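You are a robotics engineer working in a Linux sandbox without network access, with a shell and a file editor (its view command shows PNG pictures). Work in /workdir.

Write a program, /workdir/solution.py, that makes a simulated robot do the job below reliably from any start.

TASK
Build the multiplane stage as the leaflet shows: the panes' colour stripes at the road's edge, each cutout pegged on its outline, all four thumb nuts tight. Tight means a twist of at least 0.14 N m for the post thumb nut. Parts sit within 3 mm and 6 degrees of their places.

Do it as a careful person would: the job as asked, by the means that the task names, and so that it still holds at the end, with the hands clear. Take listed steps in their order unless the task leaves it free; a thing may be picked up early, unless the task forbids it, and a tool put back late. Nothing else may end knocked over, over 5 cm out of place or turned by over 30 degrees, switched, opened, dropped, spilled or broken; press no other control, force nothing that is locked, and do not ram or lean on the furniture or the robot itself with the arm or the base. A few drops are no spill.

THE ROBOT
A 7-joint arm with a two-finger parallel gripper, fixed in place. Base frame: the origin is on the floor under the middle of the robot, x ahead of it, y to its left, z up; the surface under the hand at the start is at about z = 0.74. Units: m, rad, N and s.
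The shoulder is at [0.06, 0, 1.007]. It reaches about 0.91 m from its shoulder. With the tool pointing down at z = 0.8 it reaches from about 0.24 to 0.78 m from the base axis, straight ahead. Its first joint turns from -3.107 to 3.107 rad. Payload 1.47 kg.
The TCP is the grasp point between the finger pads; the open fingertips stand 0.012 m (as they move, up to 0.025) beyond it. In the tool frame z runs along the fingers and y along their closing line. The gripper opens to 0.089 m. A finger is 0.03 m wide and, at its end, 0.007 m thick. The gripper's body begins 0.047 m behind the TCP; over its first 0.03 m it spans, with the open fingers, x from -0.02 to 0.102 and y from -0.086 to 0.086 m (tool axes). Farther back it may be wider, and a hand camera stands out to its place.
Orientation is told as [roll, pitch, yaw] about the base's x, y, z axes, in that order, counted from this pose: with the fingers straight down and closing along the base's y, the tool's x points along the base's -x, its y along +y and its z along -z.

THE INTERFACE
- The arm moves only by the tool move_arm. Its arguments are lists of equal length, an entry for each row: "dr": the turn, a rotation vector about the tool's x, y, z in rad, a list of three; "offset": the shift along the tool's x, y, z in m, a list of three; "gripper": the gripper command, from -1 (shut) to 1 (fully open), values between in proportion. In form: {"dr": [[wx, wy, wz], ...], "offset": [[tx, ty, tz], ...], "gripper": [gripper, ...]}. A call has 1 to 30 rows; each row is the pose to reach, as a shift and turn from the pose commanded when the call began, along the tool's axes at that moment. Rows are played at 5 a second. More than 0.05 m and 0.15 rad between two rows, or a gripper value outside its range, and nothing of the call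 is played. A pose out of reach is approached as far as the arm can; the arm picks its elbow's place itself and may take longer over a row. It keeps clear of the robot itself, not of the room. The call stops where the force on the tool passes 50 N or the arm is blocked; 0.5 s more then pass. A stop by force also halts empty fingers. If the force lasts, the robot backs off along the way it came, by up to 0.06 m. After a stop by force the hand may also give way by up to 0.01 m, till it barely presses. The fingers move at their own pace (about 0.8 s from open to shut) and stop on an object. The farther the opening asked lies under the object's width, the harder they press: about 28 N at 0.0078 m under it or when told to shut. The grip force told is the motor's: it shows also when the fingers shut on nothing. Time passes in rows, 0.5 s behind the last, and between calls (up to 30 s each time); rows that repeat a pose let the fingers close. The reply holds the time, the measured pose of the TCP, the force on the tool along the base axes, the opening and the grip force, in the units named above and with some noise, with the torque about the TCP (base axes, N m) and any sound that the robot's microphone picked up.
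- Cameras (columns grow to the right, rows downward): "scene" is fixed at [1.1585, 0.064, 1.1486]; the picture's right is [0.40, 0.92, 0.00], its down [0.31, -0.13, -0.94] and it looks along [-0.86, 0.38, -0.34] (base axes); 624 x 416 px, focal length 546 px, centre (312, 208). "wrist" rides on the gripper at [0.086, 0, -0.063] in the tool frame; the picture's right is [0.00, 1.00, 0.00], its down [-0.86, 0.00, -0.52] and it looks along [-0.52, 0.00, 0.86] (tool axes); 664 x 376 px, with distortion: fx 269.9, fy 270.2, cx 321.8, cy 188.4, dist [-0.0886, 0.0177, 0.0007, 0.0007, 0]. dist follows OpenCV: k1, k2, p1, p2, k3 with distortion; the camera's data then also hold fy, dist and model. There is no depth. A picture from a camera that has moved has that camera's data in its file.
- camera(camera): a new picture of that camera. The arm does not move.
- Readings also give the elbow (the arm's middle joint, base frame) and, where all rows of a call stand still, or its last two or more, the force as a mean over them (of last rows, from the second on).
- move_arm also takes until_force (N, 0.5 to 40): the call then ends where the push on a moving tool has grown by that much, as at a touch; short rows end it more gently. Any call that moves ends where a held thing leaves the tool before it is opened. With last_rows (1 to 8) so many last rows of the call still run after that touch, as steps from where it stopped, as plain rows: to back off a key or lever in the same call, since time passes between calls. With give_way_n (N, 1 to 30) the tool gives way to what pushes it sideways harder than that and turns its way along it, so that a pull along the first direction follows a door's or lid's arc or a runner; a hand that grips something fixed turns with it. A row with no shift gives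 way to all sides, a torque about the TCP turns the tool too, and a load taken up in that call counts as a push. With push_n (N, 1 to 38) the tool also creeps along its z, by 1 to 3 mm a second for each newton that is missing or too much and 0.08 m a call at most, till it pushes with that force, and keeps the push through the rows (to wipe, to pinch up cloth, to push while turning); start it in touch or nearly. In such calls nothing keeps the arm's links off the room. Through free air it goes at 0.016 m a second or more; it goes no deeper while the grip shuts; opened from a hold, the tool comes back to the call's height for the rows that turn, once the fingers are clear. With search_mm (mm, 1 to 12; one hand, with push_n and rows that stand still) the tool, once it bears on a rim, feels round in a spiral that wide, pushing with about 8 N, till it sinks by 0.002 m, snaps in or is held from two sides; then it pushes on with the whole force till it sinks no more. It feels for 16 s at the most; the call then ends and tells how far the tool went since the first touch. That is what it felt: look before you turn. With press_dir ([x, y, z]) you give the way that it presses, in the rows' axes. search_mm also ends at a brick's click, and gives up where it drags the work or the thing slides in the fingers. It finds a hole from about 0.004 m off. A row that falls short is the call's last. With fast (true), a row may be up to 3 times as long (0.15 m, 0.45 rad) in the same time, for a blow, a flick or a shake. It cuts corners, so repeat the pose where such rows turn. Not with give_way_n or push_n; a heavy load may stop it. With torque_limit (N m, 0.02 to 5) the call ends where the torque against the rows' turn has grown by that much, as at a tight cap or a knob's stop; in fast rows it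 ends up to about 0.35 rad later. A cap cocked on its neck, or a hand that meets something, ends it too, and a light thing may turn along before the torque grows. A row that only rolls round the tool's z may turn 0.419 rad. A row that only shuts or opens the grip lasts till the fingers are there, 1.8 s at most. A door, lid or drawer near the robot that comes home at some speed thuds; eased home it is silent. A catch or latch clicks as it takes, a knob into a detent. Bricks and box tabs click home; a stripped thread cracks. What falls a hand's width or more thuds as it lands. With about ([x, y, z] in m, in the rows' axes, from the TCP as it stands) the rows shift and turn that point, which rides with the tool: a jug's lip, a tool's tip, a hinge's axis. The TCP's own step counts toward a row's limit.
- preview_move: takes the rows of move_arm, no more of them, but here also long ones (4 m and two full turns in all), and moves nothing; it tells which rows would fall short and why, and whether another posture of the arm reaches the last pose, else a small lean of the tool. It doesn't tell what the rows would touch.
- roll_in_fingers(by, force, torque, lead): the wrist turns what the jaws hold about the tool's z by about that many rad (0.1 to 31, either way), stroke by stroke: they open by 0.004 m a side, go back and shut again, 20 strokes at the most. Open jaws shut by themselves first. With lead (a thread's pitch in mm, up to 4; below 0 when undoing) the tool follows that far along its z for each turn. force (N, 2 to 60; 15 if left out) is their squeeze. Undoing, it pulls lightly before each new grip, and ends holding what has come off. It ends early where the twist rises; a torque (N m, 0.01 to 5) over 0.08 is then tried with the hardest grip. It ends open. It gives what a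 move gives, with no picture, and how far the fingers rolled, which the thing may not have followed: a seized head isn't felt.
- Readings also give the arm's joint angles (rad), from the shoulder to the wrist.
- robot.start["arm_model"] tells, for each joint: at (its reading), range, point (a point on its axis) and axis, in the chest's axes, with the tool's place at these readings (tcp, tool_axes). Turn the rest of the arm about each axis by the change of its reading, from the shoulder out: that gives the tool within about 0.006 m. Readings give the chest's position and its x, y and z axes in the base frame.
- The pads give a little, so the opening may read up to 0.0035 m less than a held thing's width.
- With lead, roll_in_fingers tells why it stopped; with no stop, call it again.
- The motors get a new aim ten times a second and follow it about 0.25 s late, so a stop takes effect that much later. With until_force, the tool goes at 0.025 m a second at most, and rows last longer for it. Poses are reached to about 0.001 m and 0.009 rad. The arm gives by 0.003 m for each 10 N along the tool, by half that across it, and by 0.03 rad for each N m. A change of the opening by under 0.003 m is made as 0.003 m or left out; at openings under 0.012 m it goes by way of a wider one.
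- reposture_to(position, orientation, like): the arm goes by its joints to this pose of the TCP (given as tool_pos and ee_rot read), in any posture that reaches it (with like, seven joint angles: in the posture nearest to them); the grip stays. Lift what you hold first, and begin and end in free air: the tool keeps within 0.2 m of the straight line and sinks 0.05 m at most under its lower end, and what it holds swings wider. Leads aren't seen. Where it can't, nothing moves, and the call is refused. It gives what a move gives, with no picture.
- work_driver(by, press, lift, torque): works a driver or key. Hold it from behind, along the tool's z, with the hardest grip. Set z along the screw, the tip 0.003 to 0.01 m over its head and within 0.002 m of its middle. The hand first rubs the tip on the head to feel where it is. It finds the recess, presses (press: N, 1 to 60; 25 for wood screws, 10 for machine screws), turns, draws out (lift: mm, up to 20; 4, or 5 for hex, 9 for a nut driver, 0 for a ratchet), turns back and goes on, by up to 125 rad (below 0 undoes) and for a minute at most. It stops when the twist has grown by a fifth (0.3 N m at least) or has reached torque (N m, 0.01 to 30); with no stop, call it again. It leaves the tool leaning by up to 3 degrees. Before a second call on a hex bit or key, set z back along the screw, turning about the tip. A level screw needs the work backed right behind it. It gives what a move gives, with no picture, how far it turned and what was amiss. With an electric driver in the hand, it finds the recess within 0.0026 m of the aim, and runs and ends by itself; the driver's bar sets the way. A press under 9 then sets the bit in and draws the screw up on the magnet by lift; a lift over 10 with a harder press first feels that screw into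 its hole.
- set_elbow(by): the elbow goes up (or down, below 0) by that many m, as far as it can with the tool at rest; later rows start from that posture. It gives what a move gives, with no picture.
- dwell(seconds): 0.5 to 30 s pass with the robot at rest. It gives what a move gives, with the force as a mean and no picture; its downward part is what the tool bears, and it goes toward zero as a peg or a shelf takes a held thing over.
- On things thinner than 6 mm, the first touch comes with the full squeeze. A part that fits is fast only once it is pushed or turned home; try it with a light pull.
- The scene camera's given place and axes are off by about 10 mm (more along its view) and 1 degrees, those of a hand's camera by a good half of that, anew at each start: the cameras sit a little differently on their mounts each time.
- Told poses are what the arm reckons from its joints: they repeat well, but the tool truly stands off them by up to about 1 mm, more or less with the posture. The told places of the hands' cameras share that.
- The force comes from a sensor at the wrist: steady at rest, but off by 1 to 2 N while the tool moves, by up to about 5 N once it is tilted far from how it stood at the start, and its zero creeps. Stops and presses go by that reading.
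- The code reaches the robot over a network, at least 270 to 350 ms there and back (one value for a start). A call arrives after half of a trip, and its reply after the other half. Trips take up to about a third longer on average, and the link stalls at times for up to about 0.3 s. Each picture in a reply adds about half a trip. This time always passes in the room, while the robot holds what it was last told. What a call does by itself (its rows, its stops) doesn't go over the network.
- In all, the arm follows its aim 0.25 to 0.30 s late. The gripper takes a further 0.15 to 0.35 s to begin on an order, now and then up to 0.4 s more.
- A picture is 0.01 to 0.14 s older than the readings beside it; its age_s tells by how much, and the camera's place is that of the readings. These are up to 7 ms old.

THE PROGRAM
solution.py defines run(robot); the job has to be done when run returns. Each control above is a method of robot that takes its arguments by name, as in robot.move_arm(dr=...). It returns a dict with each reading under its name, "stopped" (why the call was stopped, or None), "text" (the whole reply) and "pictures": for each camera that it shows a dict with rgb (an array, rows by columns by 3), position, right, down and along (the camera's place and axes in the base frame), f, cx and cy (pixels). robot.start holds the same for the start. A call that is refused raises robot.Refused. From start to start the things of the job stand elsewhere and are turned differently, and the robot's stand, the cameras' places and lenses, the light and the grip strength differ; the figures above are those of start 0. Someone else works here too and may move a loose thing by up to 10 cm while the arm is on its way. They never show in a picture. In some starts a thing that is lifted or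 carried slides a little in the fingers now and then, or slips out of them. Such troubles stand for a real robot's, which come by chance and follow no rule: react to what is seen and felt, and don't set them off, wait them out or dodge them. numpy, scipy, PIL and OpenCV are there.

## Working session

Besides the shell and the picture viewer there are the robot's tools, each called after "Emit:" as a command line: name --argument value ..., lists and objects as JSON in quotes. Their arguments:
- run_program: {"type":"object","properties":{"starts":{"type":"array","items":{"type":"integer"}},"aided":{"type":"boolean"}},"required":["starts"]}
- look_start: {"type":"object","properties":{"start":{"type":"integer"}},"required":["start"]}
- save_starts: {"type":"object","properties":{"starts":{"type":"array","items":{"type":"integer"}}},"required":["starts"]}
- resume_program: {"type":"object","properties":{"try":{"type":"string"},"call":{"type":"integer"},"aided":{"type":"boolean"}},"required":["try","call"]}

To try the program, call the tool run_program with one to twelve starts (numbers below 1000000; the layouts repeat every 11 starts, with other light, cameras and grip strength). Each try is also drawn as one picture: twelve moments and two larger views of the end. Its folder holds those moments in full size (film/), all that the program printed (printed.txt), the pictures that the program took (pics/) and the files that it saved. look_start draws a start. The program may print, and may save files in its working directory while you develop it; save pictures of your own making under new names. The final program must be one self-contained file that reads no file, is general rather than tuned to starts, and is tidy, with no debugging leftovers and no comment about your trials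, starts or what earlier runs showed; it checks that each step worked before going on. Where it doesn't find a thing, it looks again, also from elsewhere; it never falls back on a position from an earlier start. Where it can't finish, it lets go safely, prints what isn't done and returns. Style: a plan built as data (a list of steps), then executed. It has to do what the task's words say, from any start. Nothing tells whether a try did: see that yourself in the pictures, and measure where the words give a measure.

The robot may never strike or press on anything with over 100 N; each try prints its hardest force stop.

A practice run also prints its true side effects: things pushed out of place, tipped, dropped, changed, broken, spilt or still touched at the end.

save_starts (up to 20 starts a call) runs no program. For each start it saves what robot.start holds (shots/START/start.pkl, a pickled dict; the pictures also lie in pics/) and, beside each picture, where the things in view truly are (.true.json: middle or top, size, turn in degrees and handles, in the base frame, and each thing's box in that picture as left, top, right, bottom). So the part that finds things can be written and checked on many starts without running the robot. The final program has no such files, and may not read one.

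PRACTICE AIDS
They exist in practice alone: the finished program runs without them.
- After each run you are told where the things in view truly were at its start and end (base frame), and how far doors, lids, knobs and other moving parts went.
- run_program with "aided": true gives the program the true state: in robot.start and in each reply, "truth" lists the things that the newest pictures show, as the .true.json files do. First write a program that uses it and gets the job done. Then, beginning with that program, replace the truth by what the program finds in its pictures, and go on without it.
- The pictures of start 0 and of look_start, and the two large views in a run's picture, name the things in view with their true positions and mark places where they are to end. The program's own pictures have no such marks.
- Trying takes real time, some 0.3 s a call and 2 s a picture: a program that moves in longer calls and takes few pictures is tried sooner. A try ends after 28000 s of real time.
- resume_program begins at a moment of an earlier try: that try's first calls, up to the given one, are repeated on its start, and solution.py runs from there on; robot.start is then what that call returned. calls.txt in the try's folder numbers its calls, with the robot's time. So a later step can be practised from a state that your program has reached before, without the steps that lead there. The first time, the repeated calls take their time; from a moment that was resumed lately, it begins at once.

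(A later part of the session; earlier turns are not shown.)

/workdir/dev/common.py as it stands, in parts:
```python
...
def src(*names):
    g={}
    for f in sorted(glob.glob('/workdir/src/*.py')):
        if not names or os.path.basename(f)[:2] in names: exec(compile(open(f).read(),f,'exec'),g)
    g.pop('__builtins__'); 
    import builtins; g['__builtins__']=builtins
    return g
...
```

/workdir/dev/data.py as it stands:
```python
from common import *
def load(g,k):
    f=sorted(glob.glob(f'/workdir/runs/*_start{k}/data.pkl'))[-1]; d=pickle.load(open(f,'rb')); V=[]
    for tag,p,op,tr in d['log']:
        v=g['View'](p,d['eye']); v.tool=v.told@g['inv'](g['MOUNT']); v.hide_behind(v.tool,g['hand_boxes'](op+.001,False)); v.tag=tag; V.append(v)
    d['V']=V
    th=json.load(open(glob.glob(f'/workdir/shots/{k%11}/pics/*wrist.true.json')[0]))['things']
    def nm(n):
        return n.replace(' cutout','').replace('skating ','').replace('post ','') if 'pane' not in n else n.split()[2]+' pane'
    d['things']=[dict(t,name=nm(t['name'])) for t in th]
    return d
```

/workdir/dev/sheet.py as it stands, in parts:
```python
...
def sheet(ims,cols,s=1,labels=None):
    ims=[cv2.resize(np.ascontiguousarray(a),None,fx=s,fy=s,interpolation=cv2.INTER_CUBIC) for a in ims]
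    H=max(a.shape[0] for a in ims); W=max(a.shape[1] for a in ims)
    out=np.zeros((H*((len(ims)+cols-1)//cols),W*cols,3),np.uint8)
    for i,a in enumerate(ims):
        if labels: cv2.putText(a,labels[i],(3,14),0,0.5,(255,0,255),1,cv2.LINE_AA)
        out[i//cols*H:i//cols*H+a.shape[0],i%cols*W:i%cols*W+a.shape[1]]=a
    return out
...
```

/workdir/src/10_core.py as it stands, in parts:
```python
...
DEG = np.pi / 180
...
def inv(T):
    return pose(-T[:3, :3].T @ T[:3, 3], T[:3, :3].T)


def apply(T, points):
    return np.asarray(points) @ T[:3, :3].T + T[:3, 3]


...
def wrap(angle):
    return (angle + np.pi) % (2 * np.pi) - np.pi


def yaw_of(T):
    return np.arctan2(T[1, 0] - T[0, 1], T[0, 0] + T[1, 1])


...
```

```bash
cd /workdir; cat dev/x1.py dev/x2.py dev/x3.py dev/t_base.py; ls runs runs/008_start13
```

```text
import pickle
def st(a,tag):
    l=a.reading; print(tag,np.round(a.T[:3,3],4),l['ee_rot'],'F',l['ft_force'],'T',l['ft_torque'],'op',l['opening'],l['grasp_force'],(l['stopped'] or '')[:50],l['clock'],l.get('sound',''))
def cam_pose(c,yaw,lean):
    R=tool_axes(yaw,lean); return pose(np.array(c)-R@MOUNT[:3,3],R)
def aim_pose(p,yaw,lean,dist):
    R=tool_axes(yaw,lean); d=R@MOUNT[:3,:3]@unit([0,-0.15,1]); return cam_pose(np.array(p)-d*dist,yaw,lean)
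def travel(a,goal,z=0.91,pivot=(0,0,0)):
    A=raised(a.aim,max(0,z-a.aim[2,3])); B=raised(goal,max(0,z-goal[2,3]))
    r=a.move(A,B,goal,pivot=pivot)
    if r: print('STOP',r)
def grasp_pose(g,flip=0):
    ang=g.angle+flip*np.pi-np.pi/2
    return pose(g.point+[0,0,tip_reach(g.width)-g.depth],tool_axes(ang))
def place(a,robot,S,name,T0,gi,flip,goal,entry,points,force,depth):
    sh=SHAPES[name]; g=sh.grasps[gi]; G=grasp_pose(g,flip)
    a.width=g.width+0.014
    travel(a,aim_pose(T0[:3,3],tool_yaw(T0@G),0.25,0.17)); v1=a.look()
    travel(a,raised(T0@G,0.04),z=0.84); v2=a.look()
    f=fit_edges(sh.edges,T0,[v1,v2],[.003]*3+[.03]*3); print(name,'fit',f.score,difference(f.T,T0)*1000)
    P=pose(f.T[:3,3],flat(0,0,0,yaw_of(f.T))[:3,:3])@G
    a.move(raised(P,0.02)); a.slide((0,0,-0.02),5,0.004); st(a,'down')
    a.set_opening(0); st(a,'grip'); hold=inv(a.T)@f.T
    a.move(raised(a.aim,0.03),step=0.01); v=a.look(); print('w',a.weigh(),a.reading['ft_torque'])
    f=fit_edges(sh.edges,a.T@hold,[v],[.0015]*3+[.03]*3); print('held',f.score,f.count,difference(f.T,a.T@hold)*1000,f.spread*1000); hold=inv(a.T)@f.T
    hover=raised(S@goal,entry+0.005)
    travel(a,hover@inv(hold),pivot=hold[:3,3],z=hover[2,3]+0.045 if sh.kind!='cutout' else 0.90)
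    for it in range(2):
        v=a.look()
        f=fit_edges(sh.edges,a.T@hold,[v],[.0007]*3+[.01]*3,(4,3,2,2)); print('held',f.score,f.count,difference(f.T,a.T@hold)*1000,f.spread*1000); hold=inv(a.T)@f.T
        b=fit_edges(SHAPES['base'].edges,S,[v],[.001,.001,.0005,.0005,.0005,.003],(3,2,2)); print('base',b.score,b.count,difference(b.T,S)*1000,b.spread*1000)
        hover=raised(b.T@goal,entry+0.003); t=a.reading['clock']
        print('settle',a.settle(hover@inv(hold),apply(hold,points))*1000,a.reading['clock']-t); st(a,'hover')
    for k in range(4):
        hit=a.slide((0,0,-0.003),force,0.001); st(a,'in')
        print('   rel',difference(a.T@hold,b.T@goal)*1000)
        if hit: break
    if not hit:
        hit=a.slide((0,0,(b.T@goal)[2,3]-(a.T@hold)[2,3]-0.003),5,0.003); st(a,'slide'); print('   rel',difference(a.T@hold,b.T@goal)*1000)
    a.look(); print(a.reading['text'])
    if sh.kind=='nut': return
    a.set_opening(g.width+0.008); st(a,'open'); a.move(raised(a.aim,0.07),step=0.02); a.look()
def run(robot):
    a=Arm(robot); S=flat(0.669,0,0.759,-np.pi/2); V=[]
    for yaw,lean in ((-90,25),(-135,-5),(-180,25),(-225,-5),(-270,25)):
        travel(a,aim_pose(S[:3,3],yaw*DEG,lean*DEG,0.23)); V.append(a.look()); print(a.reading['joint angles'],wrist_pose(a.T))
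    f=fit_edges(SHAPES['base'].edges,S,V,[.02,.02,.003,.001,.001,.1],(16,16,12,12,8,6,4,3,2,2,2),eye_sigma=[.006]*3+[.012]*3)
    S=f.T; print(f.score,S[:3,3],rotvec(S),difference(a.eye,np.eye(4))*1000)
    rp=np.array([(0,-.048,-.03),(0,.048,-.03)])
    place(a,robot,S,'tall riser',flat(.52,-.305,.779,-90*DEG),0,0,flat(.074,0,.030),.088,rp,2,0)
    place(a,robot,S,'tall riser',flat(.488,-.451,.770,119*DEG),0,1,flat(-.074,0,.030,np.pi),.088,rp,2,0)
    pp=np.array([(x,y,0) for x in (-.074,.074) for y in (-.048,.048)])
    place(a,robot,S,'blue pane',flat(.685,-.255,.760,-90*DEG),0,0,flat(0,0,.033),.058,pp,1.5,0)
    place(a,robot,S,'sun',flat(.465,.066,.763,-21*DEG),6,0,flat(.036,.0324,.041),.006,np.array([(-.008,0,-.014),(.008,0,-.014)]),2,0)

import pickle
def st(a,tag):
    l=a.reading; print(tag,np.round(a.T[:3,3],4),l['ee_rot'],'F',l['ft_force'],'T',l['ft_torque'],'op',l['opening'],l['grasp_force'],(l['stopped'] or '')[:50],l['clock'],l.get('sound',''))
def cam_pose(c,yaw,lean):
    R=tool_axes(yaw,lean); return pose(np.array(c)-R@MOUNT[:3,3],R)
def aim_pose(p,yaw,lean,dist):
    R=tool_axes(yaw,lean); d=R@MOUNT[:3,:3]@unit([0,-0.15,1]); return cam_pose(np.array(p)-d*dist,yaw,lean)
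def travel(a,goal,z=0.91,pivot=(0,0,0)):
    A=raised(a.aim,max(0,z-a.aim[2,3])); B=raised(goal,max(0,z-goal[2,3]))
    r=a.move(A,B,goal,pivot=pivot)
    if r: print('STOP',r)
def grasp_pose(g,flip=0):
    ang=g.angle+flip*np.pi-np.pi/2
    return pose(g.point+[0,0,tip_reach(g.width)-g.depth],tool_axes(ang))
def place(a,robot,S,name,T0,gi,flip,goal,entry,points,force,depth):
    sh=SHAPES[name]; g=sh.grasps[gi]; G=grasp_pose(g,flip)
    a.width=g.width+0.014
    travel(a,aim_pose(T0[:3,3],tool_yaw(T0@G),0.25,0.17)); v1=a.look()
    travel(a,raised(T0@G,0.04),z=0.84); v2=a.look()
    f=fit_edges(sh.edges,T0,[v1,v2],[.003]*3+[.03]*3); print(name,'fit',f.score,difference(f.T,T0)*1000)
    P=(f.T if tilt_of(f.T)>0.06 else pose(f.T[:3,3],flat(0,0,0,yaw_of(f.T))[:3,:3]))@G
    a.move(nudged(P,-0.02*P[:3,2])); a.slide(0.02*P[:3,2],5,0.004); st(a,'down')
    a.set_opening(0); st(a,'grip'); hold=inv(a.T)@f.T
    a.move(raised(a.aim,0.03),step=0.01); v=a.look(); print('w',a.weigh(),a.reading['ft_torque'])
    f=fit_edges(sh.edges,a.T@hold,[v],[.0015]*3+[.03]*3); print('held',f.score,f.count,difference(f.T,a.T@hold)*1000,f.spread*1000); hold=inv(a.T)@f.T
    hover=raised(S@goal,entry+0.005)
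    travel(a,hover@inv(hold),pivot=hold[:3,3],z=max(0.895,hover[2,3]+0.045))
    for it in range(1):
        v=a.look()
        f=fit_edges(sh.edges,a.T@hold,[v],[.0007]*3+[.01]*3,(4,3,2,2)); print('held',f.score,f.count,difference(f.T,a.T@hold)*1000,f.spread*1000); hold=inv(a.T)@f.T
        b=fit_edges(SHAPES['base'].edges,S,[v],[.001,.001,.0005,.0005,.0005,.003],(3,2,2)); print('base',b.score,b.count,difference(b.T,S)*1000,b.spread*1000)
        hover=raised(b.T@goal,entry+0.003); t=a.reading['clock']
        print('settle',a.settle(hover@inv(hold),apply(hold,points))*1000,a.reading['clock']-t); st(a,'hover')
    for k in range(1):
        hit=a.slide((0,0,-0.010),force,0.001); st(a,'in')
        print('   rel',difference(a.T@hold,b.T@goal)*1000)
        if hit: break
    if not hit:
        hit=a.slide((0,0,(b.T@goal)[2,3]-(a.T@hold)[2,3]-0.003),5,0.003); st(a,'slide'); print('   rel',difference(a.T@hold,b.T@goal)*1000)
    a.look()
    if sh.kind=='nut':
        for k in range(3):
            r=a.adopt(robot.roll_in_fingers(by=31,force=15,torque=0.22,lead=1.0)); print(r['text']); st(a,'roll'); a.width=a.opening; a.look()
            if r['stopped'] or 'twist' in r['text']: break
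    a.set_opening(g.width+0.008); st(a,'open'); a.move(raised(a.aim,0.07),step=0.02); a.look()
def run(robot):
    a=Arm(robot); a.eye[:]=pose(np.array([0.61,-1.82,-4.58])*1e-3,np.array([-5.17,3.89,-0.13])*1e-3); S=flat(0.6697,0,0.7592,-np.pi/2)
    rp=lambda h: np.array([(0,-.048,-h),(0,.048,-h)])
    pp=np.array([(x,y,0) for x in (-.074,.074) for y in (-.048,.048)])
    def cut(name,T,gi,flip,z):
        xy=[o[name] for o in OUTLINES.values() if name in o][0]
        place(a,robot,S,name,T,gi,flip,flat(xy[0]*MM,xy[1]*MM,z),.006,at_height(SHAPES[name].pegs,-14),2,0)
    cut('cloud',flat(.569,-.05,.755,-28*DEG)@pose(turn=(-21*DEG,0,0))@flat(0,0,.007),1,0,.041)
    place(a,robot,S,'medium riser',flat(.459,-.141,.773,72*DEG),0,1,flat(-.074,0,.057,np.pi),.055,rp(.024),2,0)
    place(a,robot,S,'medium riser',flat(.52,-.265,.773,-90*DEG),0,0,flat(.074,0,.057),.055,rp(.024),2,0)
    place(a,robot,S,'green pane',flat(.515,.255,.760,-90*DEG),1,0,flat(0,0,.060),.031,pp,1.5,0)
    cut('tree',flat(.545,.095,.765,-90*DEG),0,0,.068)
    cut('house',flat(.473,.010,.765,-90*DEG),0,0,.068)
    place(a,robot,S,'low riser',flat(.52,-.225,.767,-90*DEG),0,0,flat(.074,0,.078),.028,rp(.018),2,0)
    place(a,robot,S,'low riser',flat(.461,-.35,.767,86*DEG),0,1,flat(-.074,0,.078,np.pi),.028,rp(.018),2,0)
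    place(a,robot,S,'purple pane',flat(.685,.255,.760,-90*DEG),1,0,flat(0,0,.081),.010,pp,1.5,0)
    cut('ramp',flat(.546,.011,.765,-90*DEG),0,0,.089)
    cut('cat',flat(.473,-.075,.765,-90*DEG),1,0,.089)
    ends=np.array([(0,0,-0.013)])
    place(a,robot,S,'thumb nut',flat(.6306,.1163,.762,-90*DEG),0,0,flat(-.074,-.048,.094),.007,ends,2,0)
    place(a,robot,S,'thumb nut',flat(.6308,-.1168,.762,-90*DEG),0,0,flat(.074,-.048,.094),.007,ends,2,0)

import pickle
def st(a,tag):
    l=a.reading; print(tag,np.round(a.T[:3,3],4),l['ee_rot'],'F',l['ft_force'],'T',l['ft_torque'],'op',l['opening'],l['grasp_force'],(l['stopped'] or '')[:50],l['clock'],l.get('sound',''))
def cam_pose(c,yaw,lean):
    R=tool_axes(yaw,lean); return pose(np.array(c)-R@MOUNT[:3,3],R)
def aim_pose(p,yaw,lean,dist):
    R=tool_axes(yaw,lean); d=R@MOUNT[:3,:3]@unit([0,-0.15,1]); return cam_pose(np.array(p)-d*dist,yaw,lean)
def travel(a,goal,z=0.91,pivot=(0,0,0)):
    A=raised(a.aim,max(0,z-a.aim[2,3])); B=raised(goal,max(0,z-goal[2,3]))
    r=a.move(A,B,goal,pivot=pivot)
    if r: print('STOP',r)
def grasp_pose(g,flip=0):
    ang=g.angle+flip*np.pi-np.pi/2
    return pose(g.point+[0,0,tip_reach(g.width)-g.depth],tool_axes(ang))
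def place(a,robot,S,name,T0,gi,flip,goal,entry,points,force,depth):
    sh=SHAPES[name]; g=sh.grasps[gi]; G=grasp_pose(g,flip)
    a.width=g.width+0.014
    travel(a,aim_pose(T0[:3,3],tool_yaw(T0@G),0.25,0.17)); v1=a.look()
    travel(a,raised(T0@G,0.04),z=0.84); v2=a.look()
    f=fit_edges(sh.edges,T0,[v1,v2],[.003]*3+[.03]*3); print(name,'fit',f.score,difference(f.T,T0)*1000)
    P=(f.T if tilt_of(f.T)>0.06 else pose(f.T[:3,3],flat(0,0,0,yaw_of(f.T))[:3,:3]))@G
    a.move(nudged(P,-0.02*P[:3,2])); a.slide(0.02*P[:3,2],5,0.004); st(a,'down')
    a.set_opening(0); st(a,'grip'); hold=inv(a.T)@f.T
    a.move(raised(a.aim,0.03),step=0.01); v=a.look(); print('w',a.weigh(),a.reading['ft_torque'])
    f=fit_edges(sh.edges,a.T@hold,[v],[.0015]*3+[.03]*3); print('held',f.score,f.count,difference(f.T,a.T@hold)*1000,f.spread*1000); hold=inv(a.T)@f.T
    hover=raised(S@goal,entry+0.005)
    travel(a,hover@inv(hold),pivot=hold[:3,3],z=max(0.895,hover[2,3]+0.045))
    for it in range(1):
        v=a.look()
        f=fit_edges(sh.edges,a.T@hold,[v],[.0007]*3+[.01]*3,(4,3,2,2)); print('held',f.score,f.count,difference(f.T,a.T@hold)*1000,f.spread*1000); hold=inv(a.T)@f.T
        b=fit_edges(SHAPES['base'].edges,S,[v],[.001,.001,.0005,.0005,.0005,.003],(3,2,2)); print('base',b.score,b.count,difference(b.T,S)*1000,b.spread*1000)
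        hover=raised(b.T@goal,entry+0.003); t=a.reading['clock']
        print('settle',a.settle(hover@inv(hold),apply(hold,points))*1000,a.reading['clock']-t); st(a,'hover')
    for k in range(1):
        hit=a.slide((0,0,-0.010),force,0.001); st(a,'in')
        print('   rel',difference(a.T@hold,b.T@goal)*1000)
        if hit: break
    if not hit:
        hit=a.slide((0,0,(b.T@goal)[2,3]-(a.T@hold)[2,3]-0.003),5,0.003); st(a,'slide'); print('   rel',difference(a.T@hold,b.T@goal)*1000)
    a.look()
    if sh.kind=='nut':
        for k in range(3):
            r=a.adopt(robot.roll_in_fingers(by=31,force=15,torque=0.22,lead=1.0)); print(r['text']); st(a,'roll'); a.width=a.opening; a.look()
            if r['stopped'] or 'twist' in r['text']: break
    a.set_opening(g.width+0.008); st(a,'open'); a.move(raised(a.aim,0.07),step=0.02); a.look()

def nut(a,robot,S,T0,yaw,goal):
    sh=SHAPES['thumb nut']; R=tool_axes(yaw,25*DEG)
    P=pose(T0[:3,3]+(0,0,-0.006)-R[:,2]*(tip_reach(0.02)-0.009)+R[:,0]*0.006,R); a.width=0.032
    travel(a,nudged(P,-0.06*R[:,2]),z=0.90); v=a.look()
    f=fit_edges(sh.edges,T0,[v],[.003,.003,.0005,.01,.01,.01]); print('fit',f.score,difference(f.T,T0)*1000)
    P=nudged(P,f.T[:3,3]-T0[:3,3])
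    a.slide(0.06*R[:,2],4,0.005); st(a,'down'); a.set_opening(0); st(a,'grip'); hold=inv(a.T)@f.T
    if a.opening<0.015: return
    a.slide(-0.06*R[:,2],5,0.005); st(a,'up')
    goal=pose((S@goal)[:3,3],T0[:3,:3]); hover=raised(goal,0.011)
    travel(a,hover@inv(hold),z=0.90); v=a.look()
    f=fit_edges(sh.edges,a.T@hold,[v],[.001]*3+[.02]*3,(4,3,2,2)); print('held',f.score,f.count,difference(f.T,a.T@hold)*1000,f.spread*1000); hold=inv(a.T)@f.T
    print(a.settle(hover@inv(hold),apply(hold,np.array([(0,0,-.013)])),0.0006))
    hit=a.slide((0,0,-0.013),2,0.001); st(a,'in'); print('   rel',difference(a.T@hold,goal)*1000); N=a.T@hold
    a.set_opening(0.028); a.look(); a.move(raised(a.aim,0.03)); a.look()
    G=pose(N[:3,3]+(0,0,tip_reach(0.02)-0.009),tool_axes(yaw))
    a.move(raised(G,0.02)); a.look(); a.slide((0,0,-0.02),4,0.004); st(a,'over')
    for k in range(3):
        r=a.adopt(robot.roll_in_fingers(by=31,force=15,torque=0.2,lead=1.0)); print(r['text']); st(a,'roll'); a.width=a.opening; a.look()
        print('   rel',difference(a.T@inv(G)@N,goal)*1000)
        if k and r['stopped']: break
    a.move(raised(a.aim,0.04)); a.look()
def run(robot):
    a=Arm(robot); a.eye[:]=pose(np.array([0.61,-1.82,-4.58])*1e-3,np.array([-5.17,3.89,-0.13])*1e-3); S=flat(0.6697,0,0.7592,-np.pi/2)
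    nut(a,robot,S,flat(.6306,.1163,.762,-90*DEG),-90*DEG,flat(-.074,-.048,.094))
from common import *
import time
globals().update(src('10','20','25','30'))
ims=[]
for k in range(11):
    r=pickle.load(open(f'/workdir/shots/{k}/start.pkl','rb'))
    for cam in ('scene','wrist'):
        v=View(r['pictures'][cam]); t=time.time()
        c=v.on_level(v.centre+(0,20),0.759)
        c=Search(v,c,1.2).find(SHAPES['base'],0.759,3)
        print(k,cam,[(round(float(s),2),T[:2,3].round(3),int(yaw_of(T)/DEG)) for s,T in c],round(time.time()-t,1))
        ims.append(overlay(v,[(SHAPES['base'].edges,T) for s,T in c[:1]],1))
cv2.imwrite('/workdir/tmp/a.png',sheet(ims,4,0.6))
runs:
002_start0
003_start0
004_start4
005_start4
006_start4
007_start4
008_start11
008_start12
008_start13
008_start14
008_start15
008_start16
008_start17
008_start18
008_start19
008_start20
008_start21

runs/008_start13:
calls.txt
data.pkl
film
film.png
pics
printed.txt
solution.py
```

View /workdir/start0/pics/000_scene.png

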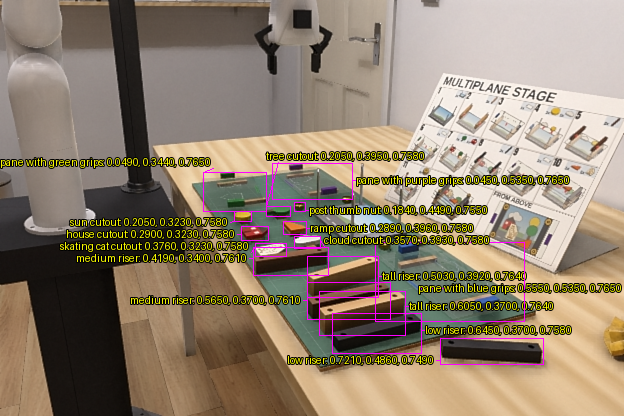

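```bash
cd /workdir; cat dev/sheet.py; python3 - <<'E'
import json,glob
for k in (0,2):
    th=json.load(open(glob.glob(f'/workdir/shots/{k}/pics/*wrist.true.json')[0]))['things']
    for t in th: print(k,{a:b for a,b in t.items() if a not in('box',)})
E
cat runs/007_start4/printed.txt | cut -c1-250 | tail -30
```

```text
import sys,cv2,pickle,numpy as np
def rd(f,rot=False):
    if f.endswith('.pkl'):
        r=pickle.load(open(f,'rb')); a=list(r['pictures'].values())[0]['rgb'][...,::-1]
    else: a=cv2.imread(f)
    return a[::-1,::-1] if rot else a
def sheet(ims,cols,s=1,labels=None):
    ims=[cv2.resize(np.ascontiguousarray(a),None,fx=s,fy=s,interpolation=cv2.INTER_CUBIC) for a in ims]
    H=max(a.shape[0] for a in ims); W=max(a.shape[1] for a in ims)
    out=np.zeros((H*((len(ims)+cols-1)//cols),W*cols,3),np.uint8)
    for i,a in enumerate(ims):
        if labels: cv2.putText(a,labels[i],(3,14),0,0.5,(255,0,255),1,cv2.LINE_AA)
        out[i//cols*H:i//cols*H+a.shape[0],i%cols*W:i%cols*W+a.shape[1]]=a
    return out
if __name__=='__main__':
    out,cols,s,rot=sys.argv[1],int(sys.argv[2]),float(sys.argv[3]),int(sys.argv[4])
    cv2.imwrite(out,sheet([rd(f,rot) for f in sys.argv[5:]],cols,s,[f.split('/')[-1] for f in sys.argv[5:]]))
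0 {'name': 'tall riser', 'centre': [0.503, 0.392, 0.764], 'size': [0.018, 0.118, 0.03], 'yaw': 9.0, 'tilt': 0, 'foot_top_z': [0.749, 0.779]}
0 {'name': 'tall riser', 'centre': [0.605, 0.37, 0.764], 'size': [0.018, 0.118, 0.03], 'yaw': 0.0, 'tilt': 0, 'foot_top_z': [0.749, 0.779]}
0 {'name': 'pane with blue grips', 'centre': [0.555, 0.535, 0.765], 'size': [0.208, 0.12, 0.016], 'yaw': 0.0, 'tilt': 0, 'foot_top_z': [0.757, 0.773]}
0 {'name': 'cloud cutout', 'centre': [0.357, 0.393, 0.758], 'size': [0.048, 0.027, 0.014], 'yaw': 93.0, 'tilt': 0, 'foot_top_z': [0.751, 0.765]}
0 {'name': 'sun cutout', 'centre': [0.205, 0.323, 0.758], 'size': [0.032, 0.032, 0.014], 'yaw': 0.0, 'tilt': 0, 'foot_top_z': [0.751, 0.765]}
0 {'name': 'medium riser', 'centre': [0.419, 0.34, 0.761], 'size': [0.018, 0.118, 0.024], 'yaw': 175.0, 'tilt': 0, 'foot_top_z': [0.749, 0.773]}
0 {'name': 'medium riser', 'centre': [0.565, 0.37, 0.761], 'size': [0.018, 0.118, 0.024], 'yaw': 0.0, 'tilt': 0, 'foot_top_z': [0.749, 0.773]}
0 {'name': 'pane with green grips', 'centre': [0.049, 0.344, 0.765], 'size': [0.208, 0.12, 0.016], 'yaw': 170.0, 'tilt': 0, 'foot_top_z': [0.757, 0.773]}
0 {'name': 'house cutout', 'centre': [0.29, 0.323, 0.758], 'size': [0.036, 0.046, 0.014], 'yaw': 0.0, 'tilt': 0, 'foot_top_z': [0.751, 0.765]}
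0 {'name': 'tree cutout', 'centre': [0.205, 0.395, 0.758], 'size': [0.034, 0.048, 0.014], 'yaw': 0.0, 'tilt': 0, 'foot_top_z': [0.751, 0.765]}
0 {'name': 'low riser', 'centre': [0.721, 0.486, 0.749], 'size': [0.018, 0.118, 0.018], 'yaw': -28.0, 'tilt': 0, 'foot_top_z': [0.74, 0.758]}
0 {'name': 'low riser', 'centre': [0.645, 0.37, 0.758], 'size': [0.018, 0.118, 0.018], 'yaw': 0.0, 'tilt': 0, 'foot_top_z': [0.749, 0.767]}
0 {'name': 'pane with purple grips', 'centre': [0.045, 0.535, 0.765], 'size': [0.208, 0.12, 0.016], 'yaw': 0.0, 'tilt': 0, 'foot_top_z': [0.757, 0.773]}
0 {'name': 'skating cat cutout', 'centre': [0.376, 0.323, 0.758], 'size': [0.035, 0.048, 0.014], 'yaw': 0.0, 'tilt': 0, 'foot_top_z': [0.751, 0.765]}
0 {'name': 'ramp cutout', 'centre': [0.289, 0.396, 0.758], 'size': [0.046, 0.028, 0.014], 'yaw': 0.0, 'tilt': 0, 'foot_top_z': [0.751, 0.765]}
0 {'name': 'post thumb nut', 'centre': [0.184, 0.449, 0.755], 'size': [0.021, 0.021, 0.013], 'yaw': -58.0, 'tilt': 0, 'foot_top_z': [0.749, 0.762]}
2 {'name': 'tall riser', 'centre': [0.635, 0.37, 0.764], 'size': [0.018, 0.118, 0.03], 'yaw': 0.0, 'tilt': 0, 'foot_top_z': [0.749, 0.779]}
2 {'name': 'tall riser', 'centre': [0.755, 0.37, 0.764], 'size': [0.018, 0.118, 0.03], 'yaw': 0.0, 'tilt': 0, 'foot_top_z': [0.749, 0.779]}
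2 {'name': 'pane with blue grips', 'centre': [0.744, 0.545, 0.765], 'size': [0.208, 0.12, 0.016], 'yaw': 173.0, 'tilt': 0, 'foot_top_z': [0.757, 0.773]}
2 {'name': 'cloud cutout', 'centre': [0.525, 0.396, 0.758], 'size': [0.048, 0.027, 0.014], 'yaw': 0.0, 'tilt': 0, 'foot_top_z': [0.751, 0.765]}
2 {'name': 'sun cutout', 'centre': [0.306, 0.27, 0.751], 'size': [0.032, 0.032, 0.014], 'yaw': 101.0, 'tilt': 38, 'foot_top_z': [0.732, 0.769]}
2 {'name': 'medium riser', 'centre': [0.595, 0.37, 0.761], 'size': [0.018, 0.118, 0.024], 'yaw': 0.0, 'tilt': 0, 'foot_top_z': [0.749, 0.773]}
2 {'name': 'medium riser', 'centre': [0.715, 0.37, 0.761], 'size': [0.018, 0.118, 0.024], 'yaw': 0.0, 'tilt': 0, 'foot_top_z': [0.749, 0.773]}
2 {'name': 'pane with green grips', 'centre': [0.195, 0.365, 0.765], 'size': [0.208, 0.12, 0.016], 'yaw': 0.0, 'tilt': 0, 'foot_top_z': [0.757, 0.773]}
2 {'name': 'house cutout', 'centre': [0.442, 0.282, 0.754], 'size': [0.036, 0.046, 0.014], 'yaw': -29.0, 'tilt': 27, 'foot_top_z': [0.735, 0.773]}
2 {'name': 'tree cutout', 'centre': [0.355, 0.395, 0.758], 'size': [0.034, 0.048, 0.014], 'yaw': 0.0, 'tilt': 0, 'foot_top_z': [0.751, 0.765]}
2 {'name': 'low riser', 'centre': [0.675, 0.37, 0.758], 'size': [0.018, 0.118, 0.018], 'yaw': 0.0, 'tilt': 0, 'foot_top_z': [0.749, 0.767]}
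2 {'name': 'low riser', 'centre': [0.862, 0.346, 0.754], 'size': [0.018, 0.118, 0.018], 'yaw': -98.0, 'tilt': 5, 'foot_top_z': [0.74, 0.769]}
2 {'name': 'pane with purple grips', 'centre': [0.121, 0.582, 0.763], 'size': [0.208, 0.12, 0.016], 'yaw': 76.0, 'tilt': 8, 'foot_top_z': [0.74, 0.787]}
2 {'name': 'skating cat cutout', 'centre': [0.526, 0.323, 0.758], 'size': [0.035, 0.048, 0.014], 'yaw': 0.0, 'tilt': 0, 'foot_top_z': [0.751, 0.765]}
2 {'name': 'ramp cutout', 'centre': [0.439, 0.396, 0.758], 'size': [0.046, 0.028, 0.014], 'yaw': 0.0, 'tilt': 0, 'foot_top_z': [0.751, 0.765]}
2 {'name': 'post thumb nut', 'centre': [0.296, 0.481, 0.755], 'size': [0.021, 0.021, 0.013], 'yaw': -111.0, 'tilt': 0, 'foot_top_z': [0.749, 0.762]}
fit 0.9016933140305982 [ 0.82990417  0.02011899 -0.02421526  0.13455836 -0.0031465  -0.00096722]
down [0.6332 0.0944 0.8494] [0.026, 0.442, -1.544] F [-4.6, -1.8, 10.0] T [-0.04, 0.1, -0.02] op 0.0272 1.4 stopped in row 2: the force on the tool changed by 539.0 
grip [0.6357 0.0942 0.849 ] [0.035, 0.443, -1.545] F [1.6, -0.7, 6.7] T [-0.06, 0.01, 0.02] op 0.0 21.8  541.0 
```

```bash
cd /workdir/dev; python3 - <<'E'
from data import *
g=src(); globals().update(g)
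ims=[]
for k in (13,18):
    d=load(g,k)
    ims+=[np.clip(v.image,0,255).astype(np.uint8)[...,::-1] for v in d['V'] if v.tag in('survey',)]
cv2.imwrite('/workdir/tmp/a.png',sheet(ims,2,1.0))
for k in range(11):
    th=json.load(open(glob.glob(f'/workdir/shots/{k}/pics/*wrist.true.json')[0]))['things']
    try: d=load(g,k+11)
    except: continue
    S=d['S']; print('L',k,S[:2,3].round(3),round(yaw_of(S)/DEG))
    print('   ',' '.join('%s(%d,%d,%d°,t%d,z%d)'%(t['name'][:5],*(apply(inv(S),t['centre'])[:2]*1000),wrap(t['yaw']*DEG-yaw_of(S))/DEG,t['tilt'],t['centre'][2]*1000-740) for t in d['things']))
E
```

```text
L 0 [0.3  0.52] 0
    tall (203,-127,9°,t0,z24) tall (305,-148,0°,t0,z24) blue (255,16,0°,t0,z25) cloud(57,-126,93°,t0,z18) sun(-94,-197,0°,t0,z18) mediu(119,-179,175°,t0,z21) mediu(265,-148,0°,t0,z21) green(-250,-176,170°,t0,z25) house(-9,-196,0°,t0,z18) tree(-94,-125,0°,t0,z18) low r(421,-32,-27°,t0,z9) low r(345,-148,0°,t0,z18) purpl(-254,14,0°,t0,z25) cat(76,-196,0°,t0,z18) ramp(-10,-123,0°,t0,z18) thumb(-115,-71,-57°,t0,z15)
L 1 [0.616 0.333] -45
    tall (271,-144,0°,t0,z24) tall (431,-195,-141°,t0,z15) blue (254,15,0°,t0,z25) cloud(75,-123,0°,t0,z18) sun(-99,-222,11°,t22,z16) mediu(146,-149,0°,t0,z21) mediu(429,-24,5°,t0,z12) green(-310,-148,10°,t4,z25) house(-21,-190,-174°,t21,z18) tree(-105,-143,-156°,t9,z17) low r(218,-191,16°,t0,z18) low r(346,-149,0°,t0,z18) purpl(-254,12,0°,t0,z25) cat(76,-197,0°,t0,z18) ramp(-9,-124,0°,t0,z18) thumb(-168,-81,67°,t0,z15)
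L 2 [0.451 0.519] 0
    tall (183,-149,0°,t0,z24) tall (303,-149,0°,t0,z24) blue (292,25,172°,t0,z25) cloud(73,-123,0°,t0,z18) sun(-145,-249,100°,t38,z11) mediu(143,-149,0°,t0,z21) mediu(263,-149,0°,t0,z21) green(-256,-154,0°,t0,z25) house(-9,-237,-29°,t27,z14) tree(-96,-124,0°,t0,z18) low r(223,-149,0°,t0,z18) low r(410,-173,-98°,t5,z14) purpl(-330,62,75°,t8,z23) cat(74,-196,0°,t0,z18) ramp(-12,-123,0°,t0,z18) thumb(-155,-38,-111°,t0,z15)
L 3 [0.35  0.569] 0
    tall (183,-150,0°,t0,z24) tall (303,-151,0°,t0,z24) blue (254,13,0°,t0,z25) cloud(85,-99,138°,t0,z16) sun(-113,-243,5°,t26,z8) mediu(143,-150,0°,t0,z21) mediu(263,-151,0°,t0,z21) green(-256,-152,0°,t0,z25) house(-43,-203,18°,t16,z16) tree(-96,-123,0°,t0,z18) low r(223,-150,0°,t0,z18) low r(403,-133,-88°,t6,z15) purpl(-255,17,0°,t0,z25) cat(74,-196,0°,t0,z18) ramp(-12,-123,0°,t0,z18) thumb(-117,-36,0°,t0,z15)
L 4 [ 0.669 -0.001] -90
    tall (451,-179,-150°,t0,z15) tall (305,-147,0°,t0,z24) blue (254,16,0°,t0,z25) cloud(49,-100,62°,t21,z15) sun(-65,-204,69°,t0,z16) mediu(141,-209,162°,t0,z21) mediu(265,-147,0°,t0,z21) green(-254,-155,0°,t0,z25) house(-9,-196,0°,t0,z18) tree(-95,-124,0°,t0,z18) low r(225,-148,0°,t0,z18) low r(350,-206,176°,t0,z18) purpl(-255,14,0°,t0,z25) cat(75,-195,0°,t0,z18) ramp(-11,-123,0°,t0,z18) thumb(-117,-37,0°,t0,z15)
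L 5 [0.351 0.521] 0
    tall (185,-149,0°,t0,z24) tall (305,-148,0°,t0,z24) blue (254,16,0°,t0,z25) cloud(84,-102,-101°,t4,z17) sun(-97,-226,170°,t0,z16) mediu(145,-149,0°,t0,z21) mediu(270,-124,3°,t0,z21) green(-351,-178,-165°,t7,z22) house(-9,-197,0°,t0,z18) tree(-123,-159,-166°,t11,z15) low r(225,-149,0°,t0,z18) low r(453,-122,-150°,t0,z9) purpl(-255,12,0°,t0,z25) cat(76,-197,0°,t0,z18) ramp(-10,-124,0°,t0,z18) thumb(-111,-28,160°,t0,z15)
L 6 [0.351 0.52 ] 0
    tall (159,-13,-171°,t0,z24) tall (304,-149,0°,t0,z24) blue (351,18,179°,t8,z22) cloud(74,-124,0°,t0,z18) sun(-160,-230,-29°,t0,z16) mediu(144,-150,0°,t0,z21) mediu(264,-149,0°,t0,z21) green(-329,-126,175°,t7,z25) house(-28,-249,99°,t29,z10) tree(-140,-149,-90°,t11,z15) low r(224,-150,0°,t0,z18) low r(382,-147,-137°,t9,z16) purpl(-256,14,0°,t0,z25) cat(75,-197,0°,t0,z18) ramp(-33,-139,-42°,t9,z17) thumb(-129,-96,-13°,t0,z15)
L 7 [0.298 0.57 ] 0
    tall (187,-149,0°,t0,z24) tall (453,-158,19°,t0,z15) blue (256,16,0°,t0,z25) cloud(76,-123,0°,t0,z18) sun(-117,-243,21°,t41,z11) mediu(147,-149,0°,t0,z21) mediu(267,-148,0°,t0,z21) green(-272,-155,-173°,t0,z25) house(-21,-255,-135°,t17,z7) tree(-115,-147,120°,t11,z15) low r(227,-149,0°,t0,z18) low r(347,-148,0°,t0,z18) purpl(-253,14,0°,t0,z25) cat(78,-196,0°,t0,z18) ramp(-9,-123,0°,t0,z18) thumb(-115,-37,0°,t0,z15)
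L 9 [0.351 0.569] 0
    tall (183,-150,0°,t0,z24) tall (383,-104,69°,t7,z22) blue (254,14,0°,t0,z25) cloud(56,-103,-1°,t21,z15) sun(-104,-245,-13°,t24,z7) mediu(127,-155,-176°,t0,z21) mediu(263,-150,0°,t0,z21) green(-256,-153,0°,t0,z25) house(-14,-243,-53°,t27,z12) tree(-96,-123,0°,t0,z18) low r(223,-150,0°,t0,z18) low r(450,-210,118°,t0,z9) purpl(-255,16,0°,t0,z25) cat(74,-196,0°,t0,z18) ramp(-12,-123,0°,t0,z18) thumb(-113,-67,-96°,t0,z15)
L 10 [0.349 0.52 ] 0
    tall (184,-151,0°,t0,z24) tall (304,-152,0°,t0,z24) blue (255,13,0°,t0,z25) cloud(74,-124,0°,t0,z18) sun(-95,-242,61°,t38,z11) mediu(144,-151,0°,t0,z21) mediu(264,-151,0°,t0,z21) green(-255,-154,0°,t0,z25) house(-12,-226,-116°,t17,z16) tree(-95,-124,0°,t0,z18) low r(224,-151,0°,t0,z18) low r(390,-123,-154°,t10,z15) purpl(-292,29,-84°,t6,z23) cat(75,-197,0°,t0,z18) ramp(-11,-124,0°,t0,z18) thumb(-116,-37,0°,t0,z15)
```

View /workdir/tmp/a.png

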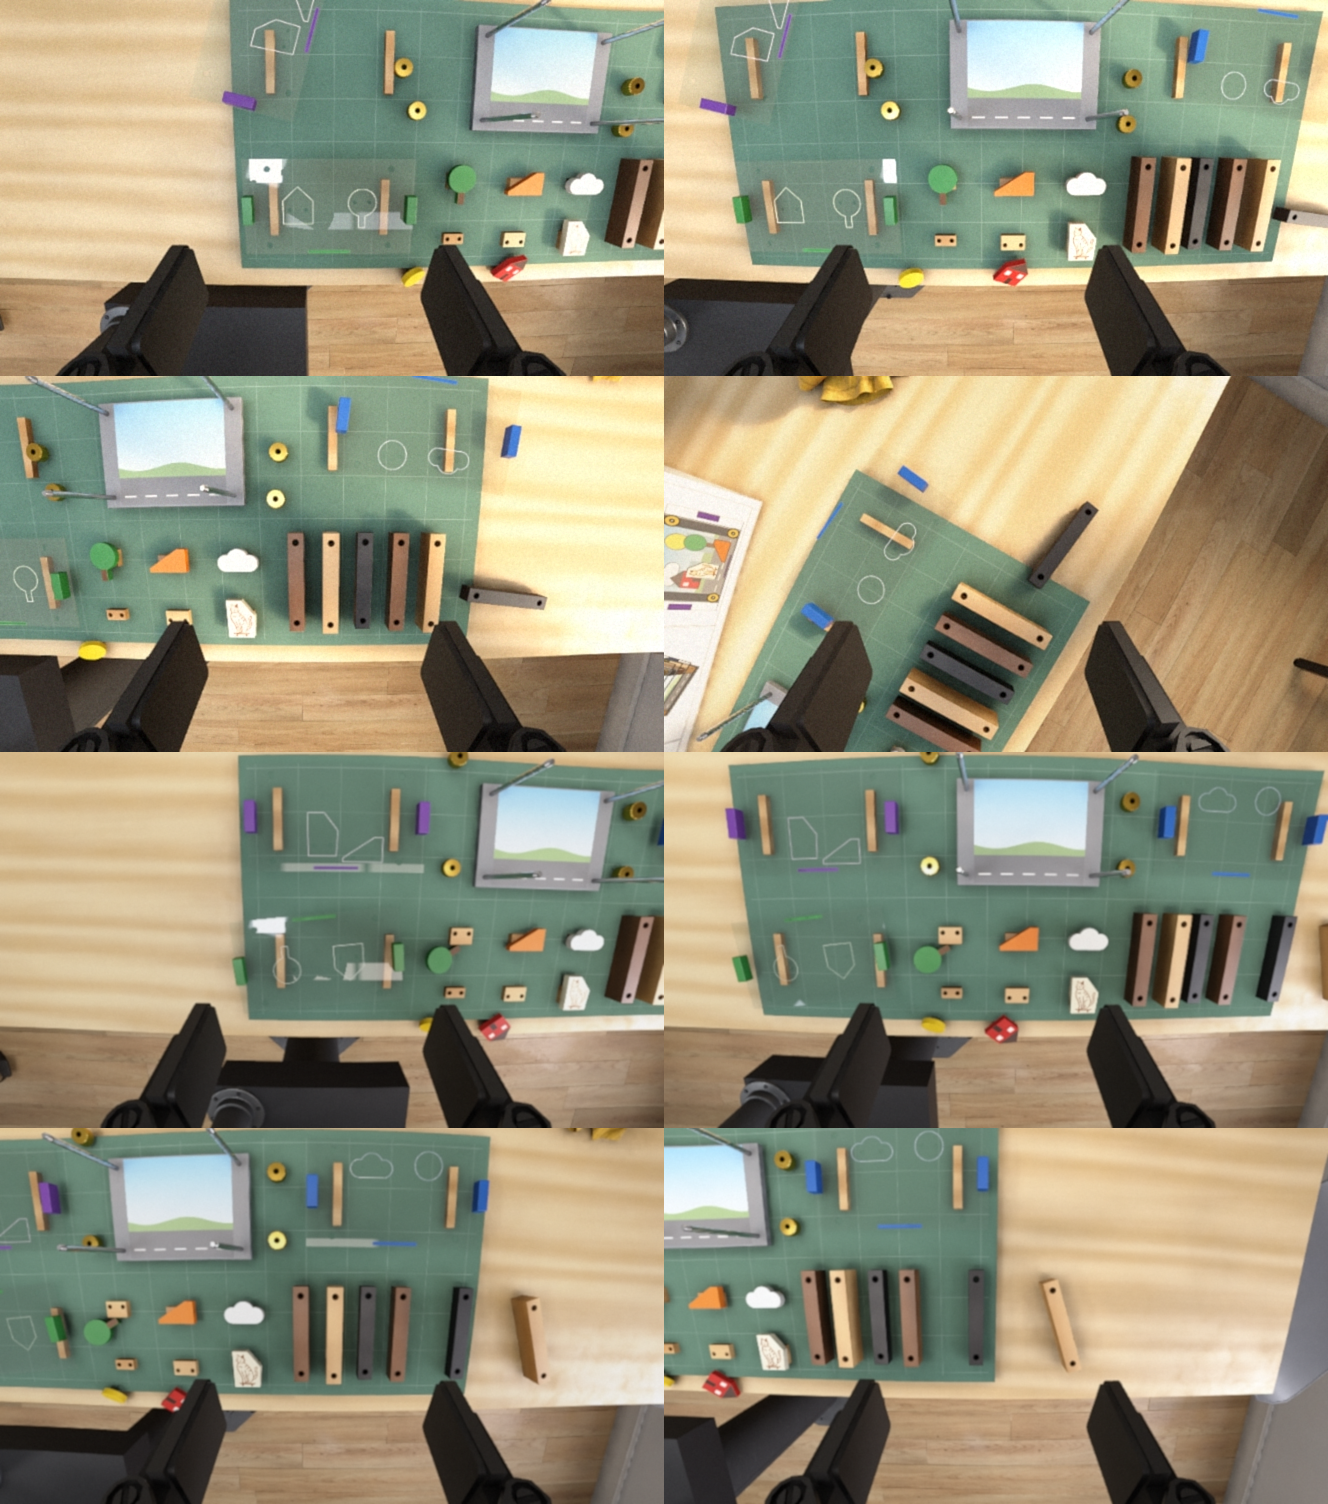

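```bash
cd /workdir; for k in 12 15 19; do echo $k; cut -c1-210 runs/008_start$k/printed.txt | head -22; done
```

```text
12
at [0.557 0.309 0.97 ] err [-0.1 -0.1 -0.1 -1.9 -1.2 -1.7] q [0.862, 0.164, -0.325, 1.958, 0.084, 0.679, -0.059] tw 0.00 swivel 0.013 8.4 None
0.8070507
at [0.603 0.384 0.902] err [ 3.7  0.7  1.5  1.7 -1.8  0.8] q [1.058, 0.885, -0.595, 1.075, 0.105, 1.314, 1.651] tw 1.70 swivel 0.052 13.0 None
at [0.64  0.325 0.906] err [-1.4 -3.  -1.6 -0.5 -0.9  3. ] q [0.565, 0.984, -0.251, 0.723, 0.314, 1.59, 0.641] tw 0.74 swivel 0.014 16.4 None
at [0.624 0.355 0.906] err [-0.3 -0.9 -1.8  2.5  3.1 -0.1] q [0.646, 0.979, -0.108, 0.723, -0.026, 1.573, -0.742] tw -0.75 swivel 0.006 20.8 None
at [0.653 0.294 0.899] err [-1.   1.2 -1.2  2.7 -1.2 -6.5] q [0.257, 0.803, 0.143, 1.096, 0.251, 1.318, -1.815] tw -1.69 swivel -0.011 24.4 None
CAL 0.804381759302993 [0.61553058 0.33308796 0.75932587] [ 7.83858224e-05 -1.29849278e-04 -7.89773840e-01] [  1.63221452   8.28508796   7.12818959  -2.76672131 -11.73633948
  -1.76678414]
clock: 26.5
tool_pos: [0.6524, 0.2909, 0.9005]
ee_rot: [0.0, 0.349, -1.039]
ft_force: [0.1, 0.5, -0.1]
ft_torque: [-0.05, 0.02, 0.01]
opening: 0.0887
grasp_force: 0.1
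joint angles: [0.258, 0.801, 0.141, 1.096, 0.251, 1.318, -1.815]
elbow: [0.2971, 0.0701, 1.173]
out of reach, approached as far as the arm can: row 1
chest position: [0.0001, -0.0002, 1.007]
chest axes: [[1.0, 0.0, 0.0], [0.0, 1.0, 0.0], [0.0, 0.0, 1.0]] 2.1000000000000014
at [0.335 0.435 0.991] err [-1.  -0.8 -0.1 -1.   0.6  6.2] q [0.684, -0.101, 0.335, 2.194, -0.073, 0.705, 0.284] tw 0.24 swivel 0.008 29.9 None
at [0.494 0.278 0.992] err [ 2.6 -1.5  1.   2.4 -2.3  3.5] q [0.508, -0.096, 0.035, 2.194, 0.133, 0.709, -0.328] tw -0.23 swivel 0.001 33.0 None
15
at [0.596 0.006 0.969] err [ 0.1 -0.2 -0.9 -2.9 -0.8 -1. ] q [0.216, 0.0, -0.202, 2.155, -0.007, 0.637, 0.009] tw 0.00 swivel 0.000 9.4 None
0.77982
at [0.663 0.055 0.9  ] err [-0.1 -0.2 -0.4 -0.2 -1.9  1.5] q [0.428, 0.59, -0.288, 1.466, -0.197, 1.173, 1.833] tw 1.71 swivel 0.026 14.1 None
at [ 0.681 -0.015  0.908] err [ 0.   0.5  0.3  2.8 -0.5  2. ] q [-0.047, 0.703, -0.031, 1.19, 0.14, 1.386, 0.674] tw 0.74 swivel 0.004 17.6 None
at [0.68  0.019 0.907] err [-0.7 -0.1 -1.2  0.8  4.6 -0.5] q [-0.033, 0.712, 0.171, 1.183, -0.222, 1.4, -0.63] tw -0.75 swivel -0.016 22.0 None
at [ 0.664 -0.052  0.9  ] err [ 0.1 -0.5  0.  -3.1 -3.5 -2.4] q [-0.534, 0.609, 0.443, 1.477, 0.103, 1.157, -1.773] tw -1.71 swivel -0.043 25.4 None
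CAL 0.7618826886311145 [ 6.69309861e-01 -7.40739063e-04  7.58648784e-01] [ 3.61348171e-05 -8.94921931e-05 -1.57581284e+00] [ 2.65854211 -4.97521224 -3.54794296  1.48478975 -1.84613394 -1.11821756]
clock: 27.5
tool_pos: [0.6641, -0.0507, 0.9004]
ee_rot: [0.003, 0.345, -1.569]
ft_force: [-0.3, 0.0, -0.1]
ft_torque: [0.02, -0.04, -0.03]
opening: 0.0888
grasp_force: 0.1
joint angles: [-0.534, 0.609, 0.443, 1.477, 0.103, 1.157, -1.772]
elbow: [0.2491, -0.0861, 1.22]
out of reach, approached as far as the arm can: row 1
chest position: [-0.0, -0.0001, 1.0071]
chest axes: [[1.0, 0.0, 0.0], [0.0, 1.0, 0.0], [0.0, 0.0, 1.0]] 2.1000000000000014
at [0.545 0.269 0.993] err [ 0.4 -0.6  2.7  6.7  0.1  4.2] q [0.019, 0.077, 0.557, 1.99, -0.305, 0.808, 0.75] tw 0.54 swivel -0.012 31.3 None
at [0.544 0.048 0.991] err [ 0.1 -1.9  0.9  6.5 -0.3  4.6] q [-0.148, -0.192, 0.25, 2.29, 0.03, 0.691, 0.087] tw 0.11 swivel 0.015 34.4 None
at [ 0.544 -0.171  0.99 ] err [ 1.  -0.8  0.1 -1.7  4.7  1.5] q [-0.291, -0.082, -0.084, 2.175, 0.173, 0.738, -0.483] tw -0.36 swivel -0.002 37.4 None
19
Traceback (most recent call last):
  File "solution.py", line 751, in run
    travel(a,overlook(S[:3,3],bearing(S[:3,3])-np.pi,20*DEG,0.30)); V=[look('first')]
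    ~~~~~~^^^^^^^^^^^^^^^^^^^^^^^^^^^^^^^^^^^^^^^^^^^^^^^^^^^^^^^^
  File "solution.py", line 741, in travel
    r=a.move(raised(a.aim,max(0,z-a.aim[2,3])),raised(goal,max(0,z-goal[2,3])),goal)
  File "solution.py", line 710, in move
    return self.follow(poses[1:], **options)
           ~~~~~~~~~~~^^^^^^^^^^^^^^^^^^^^^^
  File "solution.py", line 687, in follow
    self.reading = self.robot.move_arm(dr=[rotvec(row).tolist() for row in rows],
                   ~~~~~~~~~~~~~~~~~~~^^^^^^^^^^^^^^^^^^^^^^^^^^^^^^^^^^^^^^^^^^^
```

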